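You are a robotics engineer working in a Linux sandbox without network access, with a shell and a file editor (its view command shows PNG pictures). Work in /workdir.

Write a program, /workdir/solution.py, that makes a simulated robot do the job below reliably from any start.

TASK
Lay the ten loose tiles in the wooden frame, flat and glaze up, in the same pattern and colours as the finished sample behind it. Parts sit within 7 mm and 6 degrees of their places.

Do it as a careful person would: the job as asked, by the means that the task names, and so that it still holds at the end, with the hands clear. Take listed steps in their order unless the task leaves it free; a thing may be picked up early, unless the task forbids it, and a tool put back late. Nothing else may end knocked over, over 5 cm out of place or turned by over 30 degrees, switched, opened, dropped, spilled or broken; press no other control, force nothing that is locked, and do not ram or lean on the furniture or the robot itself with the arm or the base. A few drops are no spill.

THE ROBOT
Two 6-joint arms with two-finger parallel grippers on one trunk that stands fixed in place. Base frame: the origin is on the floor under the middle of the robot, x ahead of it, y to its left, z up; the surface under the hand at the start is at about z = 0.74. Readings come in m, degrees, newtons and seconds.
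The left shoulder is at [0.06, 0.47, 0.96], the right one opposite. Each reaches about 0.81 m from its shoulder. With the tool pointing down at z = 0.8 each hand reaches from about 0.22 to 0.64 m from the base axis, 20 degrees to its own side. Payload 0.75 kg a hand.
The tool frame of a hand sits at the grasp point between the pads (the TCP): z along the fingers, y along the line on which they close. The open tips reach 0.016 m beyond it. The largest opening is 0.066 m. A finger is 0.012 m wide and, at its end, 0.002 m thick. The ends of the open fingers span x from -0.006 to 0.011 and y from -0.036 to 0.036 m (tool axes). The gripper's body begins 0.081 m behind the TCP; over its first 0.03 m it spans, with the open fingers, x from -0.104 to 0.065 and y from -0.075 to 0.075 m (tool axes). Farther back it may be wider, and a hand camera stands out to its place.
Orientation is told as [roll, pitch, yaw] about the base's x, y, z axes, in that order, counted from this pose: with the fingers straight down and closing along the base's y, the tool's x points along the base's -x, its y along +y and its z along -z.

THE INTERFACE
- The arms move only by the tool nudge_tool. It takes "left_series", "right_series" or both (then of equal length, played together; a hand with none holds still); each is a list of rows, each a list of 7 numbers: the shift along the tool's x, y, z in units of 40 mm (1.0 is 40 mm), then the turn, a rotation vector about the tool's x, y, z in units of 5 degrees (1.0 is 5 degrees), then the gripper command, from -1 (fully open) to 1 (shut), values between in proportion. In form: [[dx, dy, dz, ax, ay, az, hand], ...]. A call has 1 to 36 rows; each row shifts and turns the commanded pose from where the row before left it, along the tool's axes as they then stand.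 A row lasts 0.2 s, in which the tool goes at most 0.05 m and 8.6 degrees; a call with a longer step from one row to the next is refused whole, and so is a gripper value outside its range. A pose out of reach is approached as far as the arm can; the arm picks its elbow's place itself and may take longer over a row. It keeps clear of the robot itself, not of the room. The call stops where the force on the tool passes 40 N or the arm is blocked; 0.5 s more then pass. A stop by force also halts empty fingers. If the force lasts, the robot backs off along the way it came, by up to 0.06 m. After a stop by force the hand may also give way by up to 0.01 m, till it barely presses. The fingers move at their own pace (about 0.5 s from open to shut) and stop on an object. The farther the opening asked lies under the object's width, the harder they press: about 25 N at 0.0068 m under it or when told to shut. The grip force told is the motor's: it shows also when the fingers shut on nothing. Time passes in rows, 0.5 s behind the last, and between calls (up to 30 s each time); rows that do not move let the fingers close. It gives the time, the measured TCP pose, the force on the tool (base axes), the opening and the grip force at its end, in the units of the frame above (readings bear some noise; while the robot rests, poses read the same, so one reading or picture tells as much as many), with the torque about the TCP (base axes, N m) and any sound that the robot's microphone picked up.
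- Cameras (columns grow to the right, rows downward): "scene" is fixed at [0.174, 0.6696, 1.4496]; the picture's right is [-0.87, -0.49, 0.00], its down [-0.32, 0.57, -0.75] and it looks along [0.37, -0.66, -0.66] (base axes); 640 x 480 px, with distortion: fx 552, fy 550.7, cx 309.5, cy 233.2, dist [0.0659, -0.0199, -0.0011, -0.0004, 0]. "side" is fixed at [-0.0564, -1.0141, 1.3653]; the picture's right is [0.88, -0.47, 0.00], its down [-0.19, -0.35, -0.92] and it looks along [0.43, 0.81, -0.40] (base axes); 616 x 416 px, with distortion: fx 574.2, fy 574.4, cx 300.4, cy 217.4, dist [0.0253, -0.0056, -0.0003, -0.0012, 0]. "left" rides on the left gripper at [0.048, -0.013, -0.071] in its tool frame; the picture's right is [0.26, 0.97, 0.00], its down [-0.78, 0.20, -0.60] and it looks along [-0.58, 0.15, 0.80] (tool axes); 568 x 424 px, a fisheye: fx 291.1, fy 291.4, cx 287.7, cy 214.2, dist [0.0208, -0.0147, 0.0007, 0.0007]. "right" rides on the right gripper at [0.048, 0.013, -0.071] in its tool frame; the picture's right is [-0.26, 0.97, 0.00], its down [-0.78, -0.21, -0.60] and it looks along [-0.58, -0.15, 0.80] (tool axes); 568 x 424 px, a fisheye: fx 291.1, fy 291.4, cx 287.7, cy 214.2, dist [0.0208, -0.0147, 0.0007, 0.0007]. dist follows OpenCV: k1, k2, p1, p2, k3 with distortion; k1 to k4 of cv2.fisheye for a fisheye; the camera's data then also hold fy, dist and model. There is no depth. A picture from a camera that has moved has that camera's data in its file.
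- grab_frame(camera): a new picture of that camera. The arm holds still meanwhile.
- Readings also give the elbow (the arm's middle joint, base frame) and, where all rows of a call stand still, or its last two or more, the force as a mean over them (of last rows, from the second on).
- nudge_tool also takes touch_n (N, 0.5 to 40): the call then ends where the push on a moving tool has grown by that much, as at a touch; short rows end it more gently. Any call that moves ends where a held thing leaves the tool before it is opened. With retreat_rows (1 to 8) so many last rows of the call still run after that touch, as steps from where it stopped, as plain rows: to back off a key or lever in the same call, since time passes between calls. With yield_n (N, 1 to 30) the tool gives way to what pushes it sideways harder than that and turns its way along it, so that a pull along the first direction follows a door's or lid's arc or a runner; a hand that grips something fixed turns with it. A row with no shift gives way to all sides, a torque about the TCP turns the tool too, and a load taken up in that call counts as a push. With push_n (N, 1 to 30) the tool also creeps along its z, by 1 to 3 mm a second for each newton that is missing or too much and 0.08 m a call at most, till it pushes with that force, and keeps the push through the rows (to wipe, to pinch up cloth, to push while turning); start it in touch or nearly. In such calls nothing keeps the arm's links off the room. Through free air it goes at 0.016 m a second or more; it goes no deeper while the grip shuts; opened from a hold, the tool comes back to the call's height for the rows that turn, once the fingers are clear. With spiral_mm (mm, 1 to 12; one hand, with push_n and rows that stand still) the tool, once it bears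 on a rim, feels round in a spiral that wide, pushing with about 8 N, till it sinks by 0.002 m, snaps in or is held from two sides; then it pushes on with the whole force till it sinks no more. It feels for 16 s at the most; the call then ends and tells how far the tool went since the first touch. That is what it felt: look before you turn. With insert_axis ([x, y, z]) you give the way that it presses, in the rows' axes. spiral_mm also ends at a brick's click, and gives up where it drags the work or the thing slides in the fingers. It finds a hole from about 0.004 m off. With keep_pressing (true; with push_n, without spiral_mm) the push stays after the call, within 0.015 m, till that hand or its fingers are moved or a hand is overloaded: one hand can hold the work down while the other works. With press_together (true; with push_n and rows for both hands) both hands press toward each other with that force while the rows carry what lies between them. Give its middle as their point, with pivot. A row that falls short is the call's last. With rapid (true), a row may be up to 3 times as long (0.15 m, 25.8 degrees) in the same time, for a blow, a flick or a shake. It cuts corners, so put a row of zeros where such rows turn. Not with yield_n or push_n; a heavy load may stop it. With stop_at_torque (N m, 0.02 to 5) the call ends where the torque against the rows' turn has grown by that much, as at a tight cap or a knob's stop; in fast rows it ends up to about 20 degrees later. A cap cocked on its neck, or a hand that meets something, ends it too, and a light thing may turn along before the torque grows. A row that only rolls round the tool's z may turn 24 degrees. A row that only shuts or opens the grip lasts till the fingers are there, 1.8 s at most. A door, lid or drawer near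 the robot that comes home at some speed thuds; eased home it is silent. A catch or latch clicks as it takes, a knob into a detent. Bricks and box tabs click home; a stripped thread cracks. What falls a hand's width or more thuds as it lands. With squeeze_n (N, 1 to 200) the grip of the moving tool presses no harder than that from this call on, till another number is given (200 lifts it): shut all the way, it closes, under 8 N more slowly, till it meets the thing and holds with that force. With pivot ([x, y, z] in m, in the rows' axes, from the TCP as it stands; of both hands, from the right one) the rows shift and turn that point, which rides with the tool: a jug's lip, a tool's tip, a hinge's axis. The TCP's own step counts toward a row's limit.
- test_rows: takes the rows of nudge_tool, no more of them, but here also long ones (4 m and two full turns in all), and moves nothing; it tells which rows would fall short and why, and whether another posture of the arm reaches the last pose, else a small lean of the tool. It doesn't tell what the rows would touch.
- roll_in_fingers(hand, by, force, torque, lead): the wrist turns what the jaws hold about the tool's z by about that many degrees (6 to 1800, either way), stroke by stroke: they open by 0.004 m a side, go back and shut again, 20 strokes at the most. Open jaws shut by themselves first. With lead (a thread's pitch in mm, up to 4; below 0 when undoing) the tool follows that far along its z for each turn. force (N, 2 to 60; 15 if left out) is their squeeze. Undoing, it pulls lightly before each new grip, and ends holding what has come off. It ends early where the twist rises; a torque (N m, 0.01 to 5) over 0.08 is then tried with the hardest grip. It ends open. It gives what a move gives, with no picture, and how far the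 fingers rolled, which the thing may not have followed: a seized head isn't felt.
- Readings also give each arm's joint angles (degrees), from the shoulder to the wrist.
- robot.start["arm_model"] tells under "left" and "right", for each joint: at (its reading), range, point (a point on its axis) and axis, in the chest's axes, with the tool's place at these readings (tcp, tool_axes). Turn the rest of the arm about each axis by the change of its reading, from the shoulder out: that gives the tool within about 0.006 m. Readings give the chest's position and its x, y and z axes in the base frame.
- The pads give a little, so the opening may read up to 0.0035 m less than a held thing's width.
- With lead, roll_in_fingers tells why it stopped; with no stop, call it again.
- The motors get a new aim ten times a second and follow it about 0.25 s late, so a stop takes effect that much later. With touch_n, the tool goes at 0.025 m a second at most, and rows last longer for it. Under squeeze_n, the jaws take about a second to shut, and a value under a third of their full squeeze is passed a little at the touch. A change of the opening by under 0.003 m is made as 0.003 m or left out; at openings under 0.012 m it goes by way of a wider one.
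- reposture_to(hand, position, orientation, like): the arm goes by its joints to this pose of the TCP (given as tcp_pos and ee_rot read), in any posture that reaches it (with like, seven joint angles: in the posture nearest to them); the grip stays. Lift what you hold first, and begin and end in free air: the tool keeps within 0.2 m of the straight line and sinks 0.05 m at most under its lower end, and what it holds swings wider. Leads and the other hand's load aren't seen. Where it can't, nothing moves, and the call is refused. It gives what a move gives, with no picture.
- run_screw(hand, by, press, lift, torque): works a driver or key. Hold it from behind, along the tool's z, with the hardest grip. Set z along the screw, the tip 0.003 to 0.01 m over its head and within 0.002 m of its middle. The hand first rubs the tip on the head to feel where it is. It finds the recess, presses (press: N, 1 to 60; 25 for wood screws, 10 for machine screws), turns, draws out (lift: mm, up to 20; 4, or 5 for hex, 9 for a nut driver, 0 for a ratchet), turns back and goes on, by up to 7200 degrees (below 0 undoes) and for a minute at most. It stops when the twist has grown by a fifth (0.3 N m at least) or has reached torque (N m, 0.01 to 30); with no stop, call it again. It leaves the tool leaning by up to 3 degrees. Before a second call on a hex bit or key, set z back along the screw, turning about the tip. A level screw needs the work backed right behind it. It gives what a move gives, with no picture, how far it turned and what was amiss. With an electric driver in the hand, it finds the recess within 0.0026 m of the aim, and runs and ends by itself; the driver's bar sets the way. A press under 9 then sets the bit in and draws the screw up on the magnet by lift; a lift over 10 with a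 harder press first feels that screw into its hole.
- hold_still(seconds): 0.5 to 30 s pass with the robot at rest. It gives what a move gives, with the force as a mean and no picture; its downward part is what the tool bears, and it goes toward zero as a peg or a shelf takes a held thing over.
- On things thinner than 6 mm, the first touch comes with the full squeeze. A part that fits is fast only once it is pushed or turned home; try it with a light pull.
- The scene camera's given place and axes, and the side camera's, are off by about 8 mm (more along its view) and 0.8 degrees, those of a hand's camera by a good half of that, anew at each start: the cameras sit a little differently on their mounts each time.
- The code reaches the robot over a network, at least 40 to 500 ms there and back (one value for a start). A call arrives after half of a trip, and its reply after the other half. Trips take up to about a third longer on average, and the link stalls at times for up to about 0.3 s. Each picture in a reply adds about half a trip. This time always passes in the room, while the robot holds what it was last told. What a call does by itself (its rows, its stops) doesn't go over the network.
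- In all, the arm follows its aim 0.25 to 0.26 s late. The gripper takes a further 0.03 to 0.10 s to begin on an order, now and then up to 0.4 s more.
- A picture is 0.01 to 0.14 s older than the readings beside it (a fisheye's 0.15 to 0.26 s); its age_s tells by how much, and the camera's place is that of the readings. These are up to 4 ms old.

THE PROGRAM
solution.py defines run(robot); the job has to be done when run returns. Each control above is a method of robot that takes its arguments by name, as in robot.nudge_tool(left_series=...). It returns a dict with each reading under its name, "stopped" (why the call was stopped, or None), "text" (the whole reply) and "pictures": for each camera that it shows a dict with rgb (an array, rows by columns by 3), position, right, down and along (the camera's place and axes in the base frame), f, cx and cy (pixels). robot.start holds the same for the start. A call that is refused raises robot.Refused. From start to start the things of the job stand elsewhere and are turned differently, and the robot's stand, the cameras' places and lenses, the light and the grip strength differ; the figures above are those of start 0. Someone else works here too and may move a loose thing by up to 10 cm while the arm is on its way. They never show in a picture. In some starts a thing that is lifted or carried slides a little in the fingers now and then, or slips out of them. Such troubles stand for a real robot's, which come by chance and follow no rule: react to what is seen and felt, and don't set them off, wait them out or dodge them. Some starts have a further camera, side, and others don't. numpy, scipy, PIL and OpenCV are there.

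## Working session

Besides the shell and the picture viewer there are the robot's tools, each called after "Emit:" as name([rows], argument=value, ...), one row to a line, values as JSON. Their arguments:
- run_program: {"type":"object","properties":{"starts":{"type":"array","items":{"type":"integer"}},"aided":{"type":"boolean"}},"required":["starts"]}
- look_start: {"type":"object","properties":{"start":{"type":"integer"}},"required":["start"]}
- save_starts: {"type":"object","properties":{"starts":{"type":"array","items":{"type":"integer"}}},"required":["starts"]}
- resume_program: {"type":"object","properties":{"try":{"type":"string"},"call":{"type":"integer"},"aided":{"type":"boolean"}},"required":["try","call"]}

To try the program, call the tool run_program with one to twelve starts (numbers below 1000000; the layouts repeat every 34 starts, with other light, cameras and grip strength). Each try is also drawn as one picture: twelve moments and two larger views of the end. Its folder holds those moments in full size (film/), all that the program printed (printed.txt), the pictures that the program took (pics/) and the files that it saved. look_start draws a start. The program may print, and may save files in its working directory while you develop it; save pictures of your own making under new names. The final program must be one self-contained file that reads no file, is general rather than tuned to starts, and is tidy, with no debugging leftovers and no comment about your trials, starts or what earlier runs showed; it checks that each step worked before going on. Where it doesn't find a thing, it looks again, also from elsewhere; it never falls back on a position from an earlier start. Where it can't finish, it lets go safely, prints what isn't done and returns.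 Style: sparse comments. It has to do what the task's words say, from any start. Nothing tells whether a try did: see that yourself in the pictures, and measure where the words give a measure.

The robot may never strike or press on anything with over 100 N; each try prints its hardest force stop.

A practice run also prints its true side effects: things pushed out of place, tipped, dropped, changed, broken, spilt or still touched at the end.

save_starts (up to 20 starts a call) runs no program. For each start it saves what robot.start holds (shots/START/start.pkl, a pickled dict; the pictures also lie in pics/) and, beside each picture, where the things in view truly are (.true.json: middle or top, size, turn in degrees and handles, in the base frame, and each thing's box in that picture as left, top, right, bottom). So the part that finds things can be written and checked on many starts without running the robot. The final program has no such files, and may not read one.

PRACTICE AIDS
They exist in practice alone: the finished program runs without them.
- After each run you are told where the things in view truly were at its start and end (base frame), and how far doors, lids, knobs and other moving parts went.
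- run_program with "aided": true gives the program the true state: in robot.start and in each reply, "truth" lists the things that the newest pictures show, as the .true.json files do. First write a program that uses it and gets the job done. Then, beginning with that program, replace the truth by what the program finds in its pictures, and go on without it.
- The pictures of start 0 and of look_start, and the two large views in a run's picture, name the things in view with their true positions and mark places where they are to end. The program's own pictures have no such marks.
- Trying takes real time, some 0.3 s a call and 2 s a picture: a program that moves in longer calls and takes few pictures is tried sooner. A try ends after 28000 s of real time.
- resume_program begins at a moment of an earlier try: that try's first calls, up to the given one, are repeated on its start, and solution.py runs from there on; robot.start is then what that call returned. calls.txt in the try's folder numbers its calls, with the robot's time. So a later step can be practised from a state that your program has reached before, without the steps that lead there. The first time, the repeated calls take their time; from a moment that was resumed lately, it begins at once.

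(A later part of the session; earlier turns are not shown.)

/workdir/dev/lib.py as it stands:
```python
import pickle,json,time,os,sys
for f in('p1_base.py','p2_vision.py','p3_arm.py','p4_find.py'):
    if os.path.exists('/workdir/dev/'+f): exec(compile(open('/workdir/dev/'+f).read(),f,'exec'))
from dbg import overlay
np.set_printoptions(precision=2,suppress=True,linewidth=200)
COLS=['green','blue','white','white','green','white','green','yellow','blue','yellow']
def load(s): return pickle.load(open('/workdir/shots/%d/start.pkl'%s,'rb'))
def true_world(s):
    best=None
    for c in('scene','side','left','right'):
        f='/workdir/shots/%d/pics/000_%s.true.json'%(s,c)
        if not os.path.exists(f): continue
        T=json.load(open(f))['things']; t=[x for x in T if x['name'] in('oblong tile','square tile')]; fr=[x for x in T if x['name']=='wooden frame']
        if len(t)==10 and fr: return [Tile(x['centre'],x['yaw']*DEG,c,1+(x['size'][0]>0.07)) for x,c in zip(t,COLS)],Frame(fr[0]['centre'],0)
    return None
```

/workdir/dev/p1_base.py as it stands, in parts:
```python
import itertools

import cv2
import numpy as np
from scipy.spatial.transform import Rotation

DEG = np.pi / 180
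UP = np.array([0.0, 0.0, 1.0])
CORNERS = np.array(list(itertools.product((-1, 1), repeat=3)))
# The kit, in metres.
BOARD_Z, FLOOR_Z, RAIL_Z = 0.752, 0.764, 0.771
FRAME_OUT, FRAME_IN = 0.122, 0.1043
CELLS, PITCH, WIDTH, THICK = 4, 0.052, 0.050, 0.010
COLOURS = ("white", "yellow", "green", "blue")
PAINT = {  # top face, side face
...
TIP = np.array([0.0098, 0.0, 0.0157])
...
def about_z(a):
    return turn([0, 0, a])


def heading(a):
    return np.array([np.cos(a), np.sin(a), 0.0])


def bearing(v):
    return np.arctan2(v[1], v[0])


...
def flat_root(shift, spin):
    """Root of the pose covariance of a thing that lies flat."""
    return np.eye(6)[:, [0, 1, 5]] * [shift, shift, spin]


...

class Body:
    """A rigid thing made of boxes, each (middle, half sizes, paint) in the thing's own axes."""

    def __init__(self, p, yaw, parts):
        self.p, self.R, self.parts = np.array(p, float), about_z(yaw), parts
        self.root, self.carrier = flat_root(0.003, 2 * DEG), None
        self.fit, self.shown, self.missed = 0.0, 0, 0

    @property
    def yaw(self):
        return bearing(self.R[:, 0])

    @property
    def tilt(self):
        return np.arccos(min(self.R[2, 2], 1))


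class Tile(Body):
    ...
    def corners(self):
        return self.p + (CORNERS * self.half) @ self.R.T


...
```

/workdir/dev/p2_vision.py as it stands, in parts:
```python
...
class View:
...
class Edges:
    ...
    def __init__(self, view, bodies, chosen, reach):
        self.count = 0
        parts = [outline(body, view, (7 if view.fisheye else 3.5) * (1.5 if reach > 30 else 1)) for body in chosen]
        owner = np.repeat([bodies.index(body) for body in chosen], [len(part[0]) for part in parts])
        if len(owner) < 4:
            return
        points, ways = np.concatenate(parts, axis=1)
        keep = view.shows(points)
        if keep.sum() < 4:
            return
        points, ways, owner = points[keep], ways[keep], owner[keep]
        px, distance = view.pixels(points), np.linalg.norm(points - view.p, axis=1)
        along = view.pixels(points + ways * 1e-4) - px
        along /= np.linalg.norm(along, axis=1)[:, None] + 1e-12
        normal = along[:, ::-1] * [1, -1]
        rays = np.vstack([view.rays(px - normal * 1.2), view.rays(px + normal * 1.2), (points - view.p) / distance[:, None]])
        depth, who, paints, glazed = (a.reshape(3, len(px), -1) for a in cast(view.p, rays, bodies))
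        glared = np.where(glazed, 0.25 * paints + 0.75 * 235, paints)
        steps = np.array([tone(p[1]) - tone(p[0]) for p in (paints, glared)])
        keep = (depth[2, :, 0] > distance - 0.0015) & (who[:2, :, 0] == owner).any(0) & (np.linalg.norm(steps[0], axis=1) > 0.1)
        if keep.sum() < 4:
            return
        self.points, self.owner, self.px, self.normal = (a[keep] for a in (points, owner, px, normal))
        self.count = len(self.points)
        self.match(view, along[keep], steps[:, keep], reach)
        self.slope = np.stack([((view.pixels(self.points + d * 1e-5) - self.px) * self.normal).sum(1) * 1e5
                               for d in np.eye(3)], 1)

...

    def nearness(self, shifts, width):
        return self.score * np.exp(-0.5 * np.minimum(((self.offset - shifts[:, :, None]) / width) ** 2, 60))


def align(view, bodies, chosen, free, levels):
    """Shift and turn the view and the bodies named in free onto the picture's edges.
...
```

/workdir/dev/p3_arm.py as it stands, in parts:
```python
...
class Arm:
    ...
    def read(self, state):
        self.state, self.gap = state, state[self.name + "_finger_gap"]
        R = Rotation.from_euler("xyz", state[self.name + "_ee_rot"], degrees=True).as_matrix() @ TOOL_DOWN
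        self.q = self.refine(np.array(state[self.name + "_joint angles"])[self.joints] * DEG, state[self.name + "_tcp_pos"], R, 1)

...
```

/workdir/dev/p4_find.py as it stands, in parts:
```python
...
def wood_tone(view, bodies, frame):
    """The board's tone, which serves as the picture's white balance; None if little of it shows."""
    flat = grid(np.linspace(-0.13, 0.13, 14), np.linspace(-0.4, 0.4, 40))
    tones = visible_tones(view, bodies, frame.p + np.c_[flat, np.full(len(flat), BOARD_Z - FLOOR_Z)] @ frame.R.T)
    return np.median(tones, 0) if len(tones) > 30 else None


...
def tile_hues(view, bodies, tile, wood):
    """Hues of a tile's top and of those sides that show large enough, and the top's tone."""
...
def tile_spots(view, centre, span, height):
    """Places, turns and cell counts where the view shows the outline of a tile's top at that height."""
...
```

```bash
cd /workdir/dev; cp p1_base.py p2_vision.py p3_arm.py p4_find.py old/ ; python3 - <<'E'
import re
s=open('p1_base.py').read()
s=s.replace('''import itertools

import cv2
import numpy as np
''','''import functools
import itertools

import cv2
import numpy as np
from scipy.optimize import linear_sum_assignment
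''')
s=s.replace('''BOARD_Z, FLOOR_Z, RAIL_Z = 0.752, 0.764, 0.771
FRAME_OUT, FRAME_IN = 0.122, 0.1043
CELLS, PITCH, WIDTH, THICK = 4, 0.052, 0.050, 0.010
''','''TABLE_Z, BOARD_Z, FLOOR_Z, RAIL_Z = 0.740, 0.752, 0.764, 0.771
BOARD_HALF = np.array([0.16, 0.44, 0.006])
FRAME_OUT, FRAME_IN = 0.122, 0.1043
TILES, CELLS, PITCH, WIDTH, THICK = 10, 4, 0.052, 0.050, 0.010
''')
i=s.index('class Body:')
s=s[:i]+'''@functools.cache
def hand_points(opening, pitch=0.0015):
    """Points on the fingers and on the gripper's body, in tool axes from TIP."""
    fingers = [(x, side * (opening / 2 + y), 0.016 - back)
               for back in np.r_[0:0.015:pitch, 0.015:0.06:4 * pitch] for side in (1, -1)
               for x in (-0.1 * back, 0.0105 + 0.29 * back) for y in (0, 0.0015 + 0.23 * back)]
    body = [(x, y, -0.081) for x in (-0.104, 0.065) for y in np.linspace(-0.075, 0.075, 7)]
    return np.array(fingers + body) - TIP


def gaps(points, boxes):
    """For each box (middle, axes, half sizes), how far each point stays beside or above it."""
    out = np.ones((len(boxes), *points.shape[:-1]))
    for i, (p, R, half) in enumerate(boxes):
        x, y, z = np.moveaxis((points - p) @ R, -1, 0)
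        out[i] = np.maximum(np.maximum(np.abs(x) - half[0], np.abs(y) - half[1]), z - half[2])
    return out


def clearance(points, boxes):
    """The least gap of each set of points to the boxes."""
    return gaps(points, boxes).min(axis=(0, -1), initial=1)


class Body:
    """A rigid thing made of boxes, each (middle, half sizes, paint) in the thing's own axes."""

    def __init__(self, p, yaw, parts):
        self.p, self.R, self.parts = np.array(p, float), about_z(yaw), parts
        self.carrier, self.fit, self.shown = None, 0.0, 0

    @property
    def yaw(self):
        return bearing(self.R[:, 0])

    @property
    def tilt(self):
        return np.arccos(min(self.R[2, 2], 1))

    def local(self, points):
        return (points - self.p) @ self.R

    def place(self, points):
        return self.p + points @ self.R.T

    def boxes(self):
        return [(self.place(middle), self.R, half) for middle, half, _ in self.parts]


class Tile(Body):
    def __init__(self, p, yaw, colour, cells):
        self.cells, self.hues = cells, np.zeros(len(COLOURS))
        self.half = np.array([WIDTH + (cells - 1) * PITCH, WIDTH, THICK]) / 2
        super().__init__(p, yaw, [(np.zeros(3), self.half, colour)])
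        self.period = cells * np.pi / 2
        self.corners = CORNERS * self.half
        ring = self.corners[[0, 2, 6, 4, 0]] * [1, 1, 0]
        self.rim = np.vstack([np.linspace(a, b, round(np.abs(a - b).max() / 0.005), False) for a, b in zip(ring, ring[1:])])
        self.found, self.flat = True, True

    @property
    def colour(self):
        return self.parts[0][2]

    def paint(self, hues):
        """Glare only ever pales a glaze, so the strongest hue seen counts."""
        self.hues = np.maximum(self.hues, hues)
        self.parts = [(np.zeros(3), self.half, COLOURS[self.hues.argmax()])]


class Frame(Body):
    def __init__(self, p, yaw):
        backer, rail, band = (FLOOR_Z - BOARD_Z) / 2, (RAIL_Z - FLOOR_Z) / 2, (FRAME_OUT - FRAME_IN) / 2
        parts = [(-UP * backer, np.array([FRAME_OUT, FRAME_OUT, backer]), "floor")]
        for k in range(4):
            half = [FRAME_OUT, band, rail] if k % 2 else [band, FRAME_OUT, rail]
            parts.append((heading(k * np.pi / 2) * (FRAME_IN + band) + UP * rail, np.array(half), "rail"))
        super().__init__([*p[:2], FLOOR_Z], yaw, parts)
'''
open('p1_base.py','w').write(s)

s=open('p2_vision.py').read()
s=s.replace('''        self.count = 0
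        parts = [outline''','''        self.count, self.bodies = 0, bodies
        parts = [outline''')
s=s.replace('''        self.points, self.owner, self.px, self.normal = (a[keep] for a in (points, owner, px, normal))
''','''        self.points, self.ways, self.owner, self.px, self.normal = (a[keep] for a in (points, ways, owner, px, normal))
''')
s=s.replace('''    def nearness(self, shifts, width):''','''    def rate(self, body):
        """Note how many points a body shows and how well they fit, along whichever of its level axes does worse."""
        mine = self.owner == self.bodies.index(body)
        groups = [self.fit[mine & (np.abs(self.ways @ axis) > 0.9)] for axis in body.R.T[:2]]
        body.shown = min(map(len, groups))
        body.fit = min(group.mean() for group in groups) if body.shown else 0.0
        return self.fit[mine].mean() if mine.any() else 0.0

    def nearness(self, shifts, width):''')
open('p2_vision.py','w').write(s)
E
cat > t_disc.py <<'E'
from lib import *
V=pickle.load(open('views.pkl','rb')); tt=0; stat={}
for s,c,p,R,fit,n in V:
    if fit<0.5 or s>=int(sys.argv[1]): continue
    tiles,frame=true_world(s); v=View(load(s)['pictures'][c]); v.p,v.R=p,R; t0=time.time()
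    found=[]; wood=wood_tone(v,[frame],frame); msg=[]
    if wood is None: print(s,c,'no wood'); continue
    for score,q,yaw,cells in tile_spots(v,frame.p,0.47,BOARD_Z+THICK):
        t=Tile(q-UP*THICK/2,yaw,'white',cells)
        if clearance(t.place(t.rim*0.8),[b for o in found+[frame] for b in o.boxes()])<0: continue
        B=found+[frame,t]; hues,top=tile_hues(v,B,t,wood)
        if top is None: continue
        t.paint(hues); e=align(v,B,[t],{t:flat_root(0.003,3*DEG)},((6,6),(3,1),(3,1)))
        if not e: continue
        m=e.rate(t); tr=min(tiles,key=lambda o:np.linalg.norm(o.p-t.p)); d=np.linalg.norm(tr.p-t.p); good=d<0.008 and tr.cells==cells
        stat.setdefault(c,[]).append((s,good,tr.colour if good else '',t.colour,score,m,t.fit,t.shown,*(top-wood),d*1e3,*hues))
        if m>0.5 and t.fit>0.35: found.append(t)
    tt+=time.time()-t0
pickle.dump(stat,open('disc.pkl','wb')); print(tt)
for c,L in stat.items():
    g=[x for x in L if x[1]]; print(c,len(g),'true; fit pct',np.percentile([x[4:8] for x in g],[1,5,50],axis=0).tolist(),'err',np.percentile([x[11] for x in g],[50,95]))
    for x in L:
        if (not x[1] and x[5]>0.35) or (x[1] and x[2]!=x[3]): print('   ',x[:4],np.array(x[4:]))
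E
python3 t_disc.py 20
```

```text
14 left no wood
32.64034056663513
scene 179 true; fit pct [[0.7423461711406708, 0.45181877887303074, 0.38935244401445085, 9.0], [0.7885241091251374, 0.590469305694687, 0.47532786154687834, 9.0], [0.9288432002067566, 0.7794039387037567, 0.709161664763022, 18.0]] err [0.42 1.28]
    (0, np.False_, '', 'white') [  0.69   0.43   0.33  20.    -0.27   0.06   0.09 192.88   0.36   0.36   0.     0.  ]
    (0, np.False_, '', 'white') [ 0.66  0.4   0.26 14.    0.02  0.01  0.02 88.69  0.36  0.28  0.    0.  ]
    (0, np.False_, '', 'white') [  0.66   0.44   0.25  11.     0.    -0.06  -0.19 358.89   0.36   0.     0.     0.  ]
    (1, True, 'green', 'white') [ 0.87  0.87  0.78 15.    0.19 -0.16 -0.23  0.82  0.36  0.    0.12  0.  ]
    (1, True, 'yellow', 'white') [ 0.84  0.74  0.76 13.    0.26 -0.06 -0.1   0.28  0.36  0.14  0.    0.  ]
    (2, np.False_, '', 'white') [  0.67   0.43   0.36  18.    -0.24   0.02   0.04 215.45   0.36   0.31   0.     0.  ]
    (2, np.False_, '', 'white') [ 0.57  0.44  0.21 11.   -0.08  0.    0.02 75.    0.36  0.29  0.    0.  ]
    (3, np.False_, '', 'yellow') [  0.63   0.51   0.49  18.    -0.36   0.06   0.1  194.51   0.36   0.38   0.     0.  ]
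    (3, np.False_, '', 'white') [ 0.58  0.51  0.41 30.    0.09 -0.    0.   53.34  0.36  0.27  0.    0.  ]
    (4, np.False_, '', 'blue') [  0.95   0.36   0.32  18.    -0.25  -0.43  -0.72 267.66   0.36   0.     0.     1.  ]
    (4, True, 'yellow', 'white') [ 0.88  0.76  0.79 12.    0.39 -0.08 -0.13  0.31  0.36  0.12  0.    0.  ]
    (4, True, 'green', 'white') [ 0.86  0.79  0.78 18.    0.32 -0.15 -0.21  0.34  0.36  0.    0.15  0.  ]
    (4, np.False_, '', 'blue') [  0.83   0.35   0.14  18.    -0.29  -0.39  -0.67 356.17   0.36   0.     0.     0.93]
    (4, np.False_, '', 'white') [  0.7    0.4    0.21  20.     0.31  -0.11  -0.2  248.91   0.36   0.03   0.     0.  ]
    (5, True, 'green', 'white') [ 0.94  0.89  0.79 15.    0.28 -0.15 -0.22  0.82  0.36  0.    0.16  0.  ]
    (5, True, 'green', 'white') [ 0.92  0.83  0.8  17.    0.28 -0.15 -0.22  0.69  0.36  0.    0.16  0.  ]
    (5, True, 'blue', 'white') [ 0.91  0.9   0.91 14.    0.3  -0.15 -0.27  0.44  0.36  0.    0.    0.1 ]
    (5, True, 'yellow', 'white') [ 0.9   0.73  0.75 12.    0.35 -0.07 -0.13  0.44  0.36  0.12  0.    0.  ]
    (6, True, 'green', 'white') [ 0.94  0.84  0.74 20.    0.23 -0.17 -0.22  0.32  0.36  0.    0.2   0.  ]
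    (6, True, 'green', 'white') [ 0.93  0.83  0.76 18.    0.25 -0.17 -0.22  0.49  0.36  0.    0.18  0.  ]
    (6, True, 'yellow', 'white') [ 0.93  0.71  0.74 15.    0.33 -0.06 -0.11  0.34  0.36  0.14  0.    0.  ]
    (6, np.False_, '', 'blue') [  0.92   0.38   0.31  18.    -0.28  -0.41  -0.69 267.35   0.36   0.     0.     0.98]
    (6, True, 'blue', 'white') [ 0.92  0.88  0.86 15.    0.25 -0.17 -0.3   0.41  0.36  0.    0.    0.17]
    (6, np.False_, '', 'white') [  0.67   0.38   0.25  18.     0.05  -0.1   -0.25 319.48   0.36   0.     0.     0.  ]
    (7, True, 'yellow', 'white') [ 0.91  0.71  0.73 15.    0.39 -0.08 -0.15  0.02  0.36  0.08  0.    0.  ]
    (7, True, 'blue', 'white') [ 0.86  0.89  0.88 15.    0.15 -0.15 -0.3   0.13  0.36  0.    0.    0.13]
    (7, True, 'green', 'white') [ 0.83  0.73  0.71 23.    0.12 -0.18 -0.2   0.31  0.36  0.    0.29  0.  ]
    (9, True, 'yellow', 'white') [ 0.84  0.71  0.72 12.    0.36 -0.06 -0.11  0.23  0.36  0.15  0.    0.  ]
    (9, np.False_, '', 'blue') [  0.76   0.42   0.15  18.    -0.22  -0.34  -0.61 354.14   0.36   0.     0.     0.78]
    (9, np.False_, '', 'green') [ 0.69  0.38  0.31 12.   -0.11 -0.31 -0.14 29.03  0.36  0.    0.7   0.  ]
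    (9, np.False_, '', 'white') [ 0.62  0.53  0.44 12.    0.24 -0.15 -0.18 23.79  0.36  0.    0.08  0.  ]
    (10, True, 'yellow', 'white') [ 0.79  0.73  0.74  9.    0.36 -0.06 -0.09  0.57  0.36  0.17  0.    0.  ]
    (10, True, 'green', 'white') [ 0.68  0.74  0.7  18.    0.24 -0.15 -0.18  0.44  0.36  0.    0.17  0.  ]
    (11, np.False_, '', 'white') [ 0.6   0.38  0.28  9.   -0.08  0.    0.02 75.88  0.36  0.29  0.    0.  ]
    (11, np.False_, '', 'white') [  0.6    0.43   0.37  18.    -0.37   0.03   0.06 195.13   0.36   0.33   0.     0.  ]
    (12, np.False_, '', 'white') [  0.65   0.42   0.37  18.    -0.31   0.04   0.06 195.63   0.36   0.34   0.     0.  ]
    (13, np.False_, '', 'white') [  0.59   0.35   0.29  15.    -0.34   0.03   0.05 201.93   0.36   0.33   0.     0.  ]
    (14, np.False_, '', 'blue') [  0.93   0.54   0.41  12.    -0.2   -0.4   -0.68 264.52   0.36   0.     0.     0.96]
    (14, np.False_, '', 'white') [  0.88   0.67   0.38  15.     0.3   -0.09  -0.18 244.48   0.36   0.04   0.     0.  ]
    (14, True, 'yellow', 'white') [ 0.83  0.75  0.71 12.    0.31 -0.05 -0.1   1.6   0.36  0.15  0.    0.  ]
    (14, True, 'green', 'white') [ 0.74  0.87  0.85 14.    0.16 -0.19 -0.22  1.53  0.36  0.    0.31  0.  ]
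    (14, np.False_, '', 'yellow') [  0.65   0.37   0.18  15.     0.04   0.04   0.44 317.99   0.36   0.99   0.     0.  ]
    (15, True, 'blue', 'white') [ 0.89  0.87  0.82 12.   -0.05 -0.19 -0.41  0.09  0.36  0.    0.    0.3 ]
    (15, True, 'yellow', 'white') [ 0.81  0.69  0.72 12.    0.27 -0.05 -0.04  0.28  0.36  0.25  0.    0.  ]
    (15, np.False_, '', 'white') [ 0.59  0.41  0.28 13.    0.05 -0.    0.01 89.51  0.36  0.27  0.    0.  ]
    (16, np.False_, '', 'white') [  0.65   0.36   0.27  18.    -0.24   0.04   0.06 189.09   0.36   0.32   0.     0.  ]
    (19, np.False_, '', 'white') [  0.62   0.36   0.27  18.    -0.33   0.01   0.01 189.3    0.36   0.28   0.     0.  ]
side 169 true; fit pct [[0.5996260905265808, 0.6030689093308459, 0.5800947105455092, 6.0], [0.6290831208229065, 0.6647697291759218, 0.5960935761355857, 7.4], [0.8491708040237427, 0.7730110803184209, 0.760066113621494, 18.0]] err [0.46 2.39]
    (0, True, 'yellow', 'white') [ 0.98  0.68  0.69 18.    0.23 -0.03 -0.05  0.41  0.36  0.19  0.    0.  ]
    (0, True, 'green', 'white') [ 0.71  0.74  0.74 15.    0.28 -0.06 -0.13  0.61  0.36  0.09  0.    0.  ]
    (0, np.False_, '', 'white') [  0.69   0.41   0.39  12.     0.24  -0.06  -0.13 328.92   0.36   0.09   0.     0.  ]
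    (0, True, 'green', 'white') [ 0.68  0.74  0.74 14.    0.28 -0.06 -0.13  0.54  0.36  0.1   0.    0.  ]
    (0, True, 'blue', 'white') [ 0.65  0.75  0.75  9.    0.28 -0.06 -0.14  0.68  0.36  0.09  0.    0.  ]
    (0, True, 'green', 'white') [ 0.6   0.61  0.58 15.   -0.23 -0.24 -0.11  0.33  0.36  0.    0.16  0.  ]
    (2, True, 'yellow', 'white') [ 0.9   0.66  0.64 27.    0.19 -0.02 -0.02  0.36  0.36  0.28  0.    0.  ]
    (2, True, 'green', 'white') [ 0.73  0.7   0.7  18.    0.25 -0.08 -0.15  1.16  0.36  0.09  0.    0.  ]
    (2, np.False_, '', 'white') [  0.64   0.37   0.36  15.    -0.49   0.    -0.05 307.34   0.36   0.17   0.     0.  ]
    (3, True, 'green', 'white') [ 0.87  0.77  0.78 18.    0.35 -0.09 -0.17  0.07  0.36  0.06  0.    0.  ]
    (3, True, 'green', 'white') [ 0.86  0.76  0.77 20.    0.35 -0.09 -0.17  0.35  0.36  0.07  0.    0.  ]
    (3, True, 'yellow', 'white') [ 0.78  0.75  0.77  9.    0.35 -0.09 -0.16  0.7   0.36  0.07  0.    0.  ]
    (3, True, 'blue', 'white') [ 0.77  0.79  0.79  7.    0.35 -0.09 -0.17  0.57  0.36  0.06  0.    0.  ]
    (4, np.False_, '', 'yellow') [  0.6    0.36   0.28   9.    -0.55   0.12   0.14 312.09   0.36   0.38   0.     0.  ]
    (6, True, 'yellow', 'white') [ 0.97  0.67  0.66 27.    0.31 -0.04 -0.07  0.32  0.36  0.17  0.    0.  ]
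    (6, True, 'green', 'white') [ 0.79  0.67  0.66 18.    0.32 -0.02 -0.06  1.1   0.36  0.17  0.    0.  ]
    (6, True, 'yellow', 'white') [ 0.63  0.69  0.63  6.    0.32 -0.02 -0.06  1.27  0.36  0.17  0.    0.  ]
    (7, np.False_, '', 'yellow') [  0.61   0.37   0.2   18.    -0.41   0.08   0.15 223.16   0.36   0.45   0.     0.  ]
    (10, np.False_, '', 'yellow') [ 0.65  0.35  0.17  9.   -0.55  0.1   0.34 43.59  0.36  0.91  0.    0.  ]
    (11, True, 'yellow', 'white') [ 0.9   0.66  0.65 14.    0.29 -0.04 -0.09  0.14  0.36  0.18  0.    0.  ]
    (11, True, 'blue', 'white') [ 0.88  0.95  0.95 14.    0.27 -0.1  -0.2   0.23  0.36  0.02  0.    0.  ]
    (11, True, 'green', 'white') [ 0.8   0.74  0.74 13.    0.38 -0.07 -0.14  3.43  0.36  0.09  0.    0.  ]
    (11, True, 'yellow', 'white') [ 0.64  0.71  0.66  6.    0.36 -0.05 -0.11  1.    0.36  0.13  0.    0.  ]
    (11, True, 'green', 'white') [ 0.62  0.77  0.78 18.    0.13 -0.15 -0.15  0.7   0.36  0.04  0.    0.  ]
    (11, np.False_, '', 'yellow') [  0.61   0.38   0.36  12.    -0.19   0.04   0.09 186.74   0.36   0.37   0.     0.  ]
    (11, np.False_, '', 'white') [ 0.6   0.36  0.3   1.   -0.56 -0.07  0.02 79.74  0.36  0.3   0.    0.  ]
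    (11, True, 'green', 'white') [ 0.6   0.66  0.58 13.    0.01 -0.18 -0.14  1.73  0.36  0.    0.12  0.  ]
    (12, True, 'green', 'white') [ 0.81  0.78  0.78 18.    0.39 -0.09 -0.17  0.85  0.36  0.06  0.    0.  ]
    (12, np.False_, '', 'white') [  0.76   0.37   0.28  18.     0.21  -0.1   -0.18 311.89   0.36   0.05   0.     0.  ]
    (12, True, 'yellow', 'white') [ 0.73  0.73  0.76  9.    0.39 -0.09 -0.16  0.24  0.36  0.07  0.    0.  ]
    (12, True, 'green', 'white') [ 0.72  0.64  0.59 23.    0.13 -0.17 -0.16  0.11  0.36  0.01  0.18  0.  ]
    (13, True, 'green', 'white') [ 0.83  0.67  0.61 15.    0.37 -0.07 -0.1   1.55  0.36  0.16  0.    0.  ]
    (13, True, 'green', 'white') [ 0.82  0.72  0.74 15.    0.38 -0.06 -0.09  1.79  0.36  0.16  0.    0.  ]
    (13, np.False_, '', 'yellow') [ 0.72  0.39  0.25 18.   -0.    0.09  0.46 13.98  0.36  0.98  0.    0.  ]
    (13, True, 'green', 'white') [ 0.69  0.57  0.58 15.   -0.19 -0.23 -0.09  1.46  0.36  0.    0.16  0.  ]
    (13, True, 'blue', 'white') [ 0.64  0.8   0.72  9.    0.32 -0.07 -0.13  0.74  0.36  0.11  0.    0.  ]
    (13, np.False_, '', 'yellow') [  0.62   0.36   0.35   6.    -0.24   0.05   0.09 188.62   0.36   0.36   0.     0.  ]
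    (13, True, 'yellow', 'white') [ 0.62  0.73  0.68  9.    0.35 -0.04 -0.07  0.92  0.36  0.18  0.    0.  ]
    (14, True, 'yellow', 'white') [ 0.97  0.72  0.73 15.    0.27 -0.03 -0.07  0.3   0.36  0.18  0.    0.  ]
    (14, True, 'green', 'white') [ 0.75  0.67  0.61 15.    0.29 -0.04 -0.08  2.23  0.36  0.16  0.    0.  ]
    (14, True, 'green', 'white') [ 0.71  0.71  0.72 15.    0.3  -0.04 -0.08  1.34  0.36  0.16  0.    0.  ]
    (14, True, 'green', 'white') [ 0.71  0.67  0.64 17.   -0.16 -0.24 -0.1   0.21  0.36  0.    0.26  0.  ]
    (14, True, 'blue', 'white') [ 0.61  0.72  0.73  6.    0.29 -0.05 -0.09  0.35  0.36  0.16  0.    0.  ]
    (15, True, 'green', 'white') [ 0.93  0.72  0.68 20.    0.35 -0.1  -0.15  0.39  0.36  0.1   0.    0.  ]
    (15, True, 'green', 'white') [ 0.85  0.75  0.75 18.    0.35 -0.1  -0.14  1.26  0.36  0.11  0.    0.  ]
    (15, True, 'blue', 'white') [ 0.78  0.82  0.81  8.    0.35 -0.1  -0.14  0.49  0.36  0.11  0.    0.  ]
    (15, True, 'yellow', 'white') [ 0.76  0.72  0.67  9.    0.37 -0.07 -0.11  0.12  0.36  0.14  0.    0.  ]
    (16, True, 'yellow', 'white') [ 0.97  0.69  0.69 18.    0.27 -0.03 -0.04  0.76  0.36  0.23  0.    0.  ]
    (16, True, 'blue', 'white') [ 0.93  0.96  0.95 18.    0.22 -0.12 -0.22  0.19  0.36  0.    0.    0.01]
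    (16, True, 'green', 'white') [ 0.83  0.8   0.78 18.    0.29 -0.09 -0.13  0.25  0.36  0.13  0.    0.  ]
    (16, True, 'green', 'white') [ 0.75  0.75  0.76 15.    0.32 -0.06 -0.1   1.16  0.36  0.15  0.    0.  ]
    (17, True, 'yellow', 'white') [ 0.92  0.64  0.59 12.    0.22 -0.03 -0.03  1.31  0.36  0.26  0.    0.  ]
    (17, True, 'green', 'white') [ 0.76  0.79  0.77 12.    0.36 -0.1  -0.17  2.08  0.36  0.07  0.    0.  ]
    (17, True, 'blue', 'white') [ 0.75  0.92  0.93 16.   -0.11 -0.17 -0.35  0.76  0.36  0.    0.    0.26]
    (17, True, 'green', 'white') [ 0.74  0.77  0.78 18.   -0.02 -0.19 -0.12  0.21  0.36  0.03  0.03  0.  ]
    (17, np.False_, '', 'yellow') [ 0.62  0.44  0.23  6.   -0.32  0.09  0.18 46.75  0.36  0.57  0.    0.  ]
    (18, True, 'green', 'white') [ 0.92  0.75  0.75 23.    0.21 -0.12 -0.18  0.14  0.36  0.04  0.    0.  ]
    (18, True, 'blue', 'white') [ 0.89  0.94  0.92 26.   -0.01 -0.17 -0.35  0.14  0.36  0.    0.    0.26]
    (18, True, 'green', 'white') [ 0.73  0.81  0.79 18.    0.27 -0.07 -0.14  0.43  0.36  0.1   0.    0.  ]
    (18, True, 'yellow', 'white') [ 0.64  0.71  0.68  6.    0.27 -0.07 -0.13  1.12  0.36  0.11  0.    0.  ]
    (19, True, 'green', 'white') [ 0.86  0.76  0.78 18.    0.3  -0.1  -0.19  0.08  0.36  0.04  0.    0.  ]
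    (19, True, 'green', 'white') [ 0.83  0.76  0.77 18.    0.31 -0.1  -0.19  0.24  0.36  0.04  0.    0.  ]
    (19, True, 'blue', 'white') [ 0.76  0.77  0.78 12.    0.31 -0.1  -0.19  0.2   0.36  0.04  0.    0.  ]
    (19, np.False_, '', 'blue') [  0.73   0.37   0.28  20.    -0.23  -0.33  -0.59 264.12   0.36   0.     0.     0.75]
    (19, True, 'yellow', 'white') [ 0.72  0.73  0.75  9.    0.32 -0.08 -0.16  0.32  0.36  0.07  0.    0.  ]
left 57 true; fit pct [[0.49969590187072754, 0.6348790798836834, 0.4869273329919083, 6.0], [0.7087565541267395, 0.6815353738716037, 0.4986104428820335, 7.800000000000001], [0.8547428250312805, 0.7859560884463, 0.6900673168554774, 9.0]] err [0.59 1.06]
    (2, True, 'yellow', 'white') [ 0.79  0.75  0.74  9.    0.28 -0.05 -0.09  0.43  0.36  0.16  0.    0.  ]
    (2, np.False_, '', 'white') [  0.58   0.36   0.34   3.     0.29  -0.11  -0.21 293.15   0.36   0.02   0.     0.  ]
    (2, np.False_, '', 'white') [  0.47   0.44   0.43   9.     0.19  -0.15  -0.29 241.87   0.36   0.     0.     0.18]
    (3, np.False_, '', 'white') [  0.54   0.35   0.27   5.    -0.41   0.03   0.05 159.13   0.36   0.33   0.     0.  ]
    (4, np.False_, '', 'white') [  0.49   0.58   0.57   9.     0.16  -0.19  -0.37 264.42   0.36   0.     0.     0.3 ]
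    (5, np.False_, '', 'white') [  0.49   0.43   0.42   9.     0.15  -0.2   -0.38 289.74   0.36   0.     0.     0.33]
    (5, np.False_, '', 'white') [  0.48   0.36   0.28   8.     0.25  -0.13  -0.24 314.83   0.36   0.     0.     0.03]
    (6, True, 'yellow', 'white') [ 0.8   0.75  0.74  9.    0.3  -0.06 -0.11  0.49  0.36  0.14  0.    0.  ]
    (6, np.False_, '', 'blue') [  0.5    0.38   0.36   9.     0.11  -0.21  -0.4  265.17   0.36   0.     0.     0.4 ]
    (7, True, 'yellow', 'white') [ 0.86  0.69  0.68  9.    0.29 -0.06 -0.07  0.31  0.36  0.22  0.    0.  ]
    (7, np.False_, '', 'white') [  0.53   0.35   0.12   5.    -0.44   0.04   0.07 178.24   0.36   0.36   0.     0.  ]
    (9, np.False_, '', 'green') [ 0.48  0.61  0.47 15.   -0.17 -0.27 -0.18 24.49  0.36  0.    0.64  0.  ]
    (10, np.False_, '', 'blue') [  0.61   0.43   0.35   9.     0.04  -0.25  -0.47 280.47   0.36   0.     0.     0.48]
    (10, np.False_, '', 'white') [  0.56   0.36   0.26   9.     0.16  -0.12  -0.22 314.19   0.36   0.     0.     0.01]
    (11, np.False_, '', 'blue') [  0.55   0.43   0.37   9.     0.1   -0.22  -0.43 263.89   0.36   0.     0.     0.42]
    (13, np.False_, '', 'white') [  0.57   0.35   0.34   3.     0.28  -0.11  -0.2  280.78   0.36   0.02   0.     0.  ]
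    (13, np.False_, '', 'white') [  0.55   0.4    0.39   3.     0.25  -0.11  -0.21 294.65   0.36   0.02   0.     0.  ]
    (13, np.False_, '', 'blue') [  0.55   0.4    0.34   9.     0.12  -0.2   -0.39 270.01   0.36   0.     0.     0.36]
    (15, np.False_, '', 'green') [ 0.48  0.44  0.12 15.   -0.06 -0.3  -0.17 34.11  0.36  0.    0.85  0.  ]
    (16, np.False_, '', 'blue') [  0.54   0.4    0.38   9.     0.05  -0.24  -0.46 276.06   0.36   0.     0.     0.47]
    (18, np.False_, '', 'white') [  0.51   0.36   0.26   6.     0.16  -0.11  -0.2  308.85   0.36   0.03   0.     0.  ]
right 88 true; fit pct [[0.6073912024497986, 0.48086753269495264, 0.41180168594342403, 6.0], [0.6844271957874298, 0.6076638657000383, 0.4944009573622795, 6.0], [0.9228924810886383, 0.8085510213626752, 0.7511830396039418, 9.0]] err [0.4  1.05]
    (0, True, 'green', 'white') [ 0.85  0.77  0.76 12.    0.28 -0.1  -0.18  0.86  0.36  0.05  0.    0.  ]
    (0, np.False_, '', 'white') [  0.56   0.36   0.29   3.    -0.06  -0.08  -0.19 355.25   0.36   0.01   0.     0.  ]
    (1, np.False_, '', 'white') [  0.64   0.4    0.38   9.     0.28  -0.13  -0.26 361.24   0.36   0.     0.     0.06]
    (1, np.False_, '', 'white') [  0.57   0.41   0.31   6.    -0.27  -0.07  -0.19 356.76   0.36   0.02   0.     0.  ]
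    (2, True, 'green', 'white') [ 0.87  0.75  0.75 12.    0.32 -0.11 -0.2   0.9   0.36  0.02  0.    0.  ]
    (2, np.False_, '', 'blue') [  0.66   0.43   0.4    9.    -0.02  -0.28  -0.52 260.86   0.36   0.     0.     0.62]
    (3, np.False_, '', 'white') [  0.76   0.37   0.35   3.    -0.36  -0.03  -0.12 367.09   0.36   0.08   0.     0.  ]
    (3, True, 'green', 'white') [ 0.65  0.71  0.7   7.    0.16 -0.16 -0.18  0.7   0.36  0.    0.2   0.  ]
    (4, True, 'green', 'white') [ 0.89  0.82  0.76 11.    0.38 -0.14 -0.23  0.81  0.36  0.    0.05  0.  ]
    (4, np.False_, '', 'white') [  0.56   0.42   0.35   3.    -0.28  -0.05  -0.16 325.99   0.36   0.05   0.     0.  ]
    (5, np.False_, '', 'white') [  0.59   0.37   0.3    9.     0.37  -0.15  -0.27 365.52   0.36   0.     0.     0.09]
    (6, np.False_, '', 'white') [  0.82   0.45   0.33   2.    -0.02  -0.13  -0.26 357.89   0.36   0.     0.     0.08]
    (6, np.False_, '', 'white') [  0.59   0.38   0.37   3.    -0.2   -0.14  -0.29 334.67   0.36   0.     0.     0.09]
    (9, np.False_, '', 'white') [  0.61   0.39   0.33   4.    -0.38  -0.08  -0.18 382.37   0.36   0.04   0.     0.  ]
    (10, np.False_, '', 'white') [  0.65   0.44   0.32   3.    -0.19  -0.09  -0.22 326.84   0.36   0.     0.     0.  ]
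    (10, np.False_, '', 'blue') [  0.64   0.4    0.22   6.     0.02  -0.25  -0.47 293.97   0.36   0.     0.     0.53]
    (11, True, 'green', 'white') [ 0.81  0.8   0.71  8.    0.31 -0.15 -0.23  1.13  0.36  0.    0.07  0.01]
    (11, np.False_, '', 'blue') [  0.76   0.36   0.36   9.    -0.06  -0.33  -0.6  282.29   0.36   0.     0.     0.75]
    (12, True, 'green', 'white') [ 0.92  0.87  0.77 10.    0.23 -0.13 -0.2   0.92  0.36  0.01  0.    0.  ]
    (12, True, 'blue', 'white') [ 0.82  0.89  0.88  6.    0.26 -0.12 -0.25  0.36  0.36  0.    0.    0.03]
    (12, np.False_, '', 'blue') [  0.79   0.38   0.32   9.    -0.11  -0.3   -0.54 278.19   0.36   0.     0.     0.64]
    (12, True, 'yellow', 'white') [ 0.76  0.77  0.76  6.    0.31 -0.08 -0.14  0.38  0.36  0.1   0.    0.  ]
    (12, True, 'green', 'white') [ 0.65  0.76  0.76  9.    0.22 -0.14 -0.19  1.17  0.36  0.    0.06  0.  ]
    (12, np.False_, '', 'white') [  0.58   0.37   0.3    6.    -0.34  -0.05  -0.13 338.07   0.36   0.09   0.     0.  ]
    (12, np.False_, '', 'white') [ 0.54  0.4   0.19  4.   -0.2   0.02  0.01 84.01  0.36  0.27  0.    0.  ]
    (14, np.False_, '', 'white') [  0.72   0.35   0.31   3.    -0.57  -0.08  -0.18 315.68   0.36   0.03   0.     0.  ]
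    (14, np.False_, '', 'blue') [  0.58   0.51   0.38   9.    -0.1   -0.37  -0.64 302.22   0.36   0.     0.     0.85]
    (15, np.False_, '', 'white') [  0.83   0.36   0.3    3.     0.03  -0.12  -0.24 382.33   0.36   0.     0.     0.03]
    (15, np.False_, '', 'white') [  0.81   0.38   0.35   2.    -0.06  -0.12  -0.25 359.     0.36   0.     0.     0.03]
    (16, np.False_, '', 'white') [  0.74   0.36   0.36   3.     0.27  -0.1   -0.2  301.4    0.36   0.03   0.     0.  ]
    (17, np.False_, '', 'blue') [  0.85   0.41   0.25  11.    -0.14  -0.38  -0.67 288.43   0.36   0.     0.     0.91]
    (18, np.False_, '', 'white') [  0.6    0.4    0.27   6.    -0.31  -0.06  -0.17 358.02   0.36   0.03   0.     0.  ]
    (18, np.False_, '', 'white') [  0.49   0.4    0.4    5.    -0.49  -0.05  -0.17 366.89   0.36   0.02   0.     0.  ]
    (19, np.False_, '', 'white') [  0.71   0.36   0.32   3.     0.16  -0.13  -0.26 288.82   0.36   0.     0.     0.05]
```

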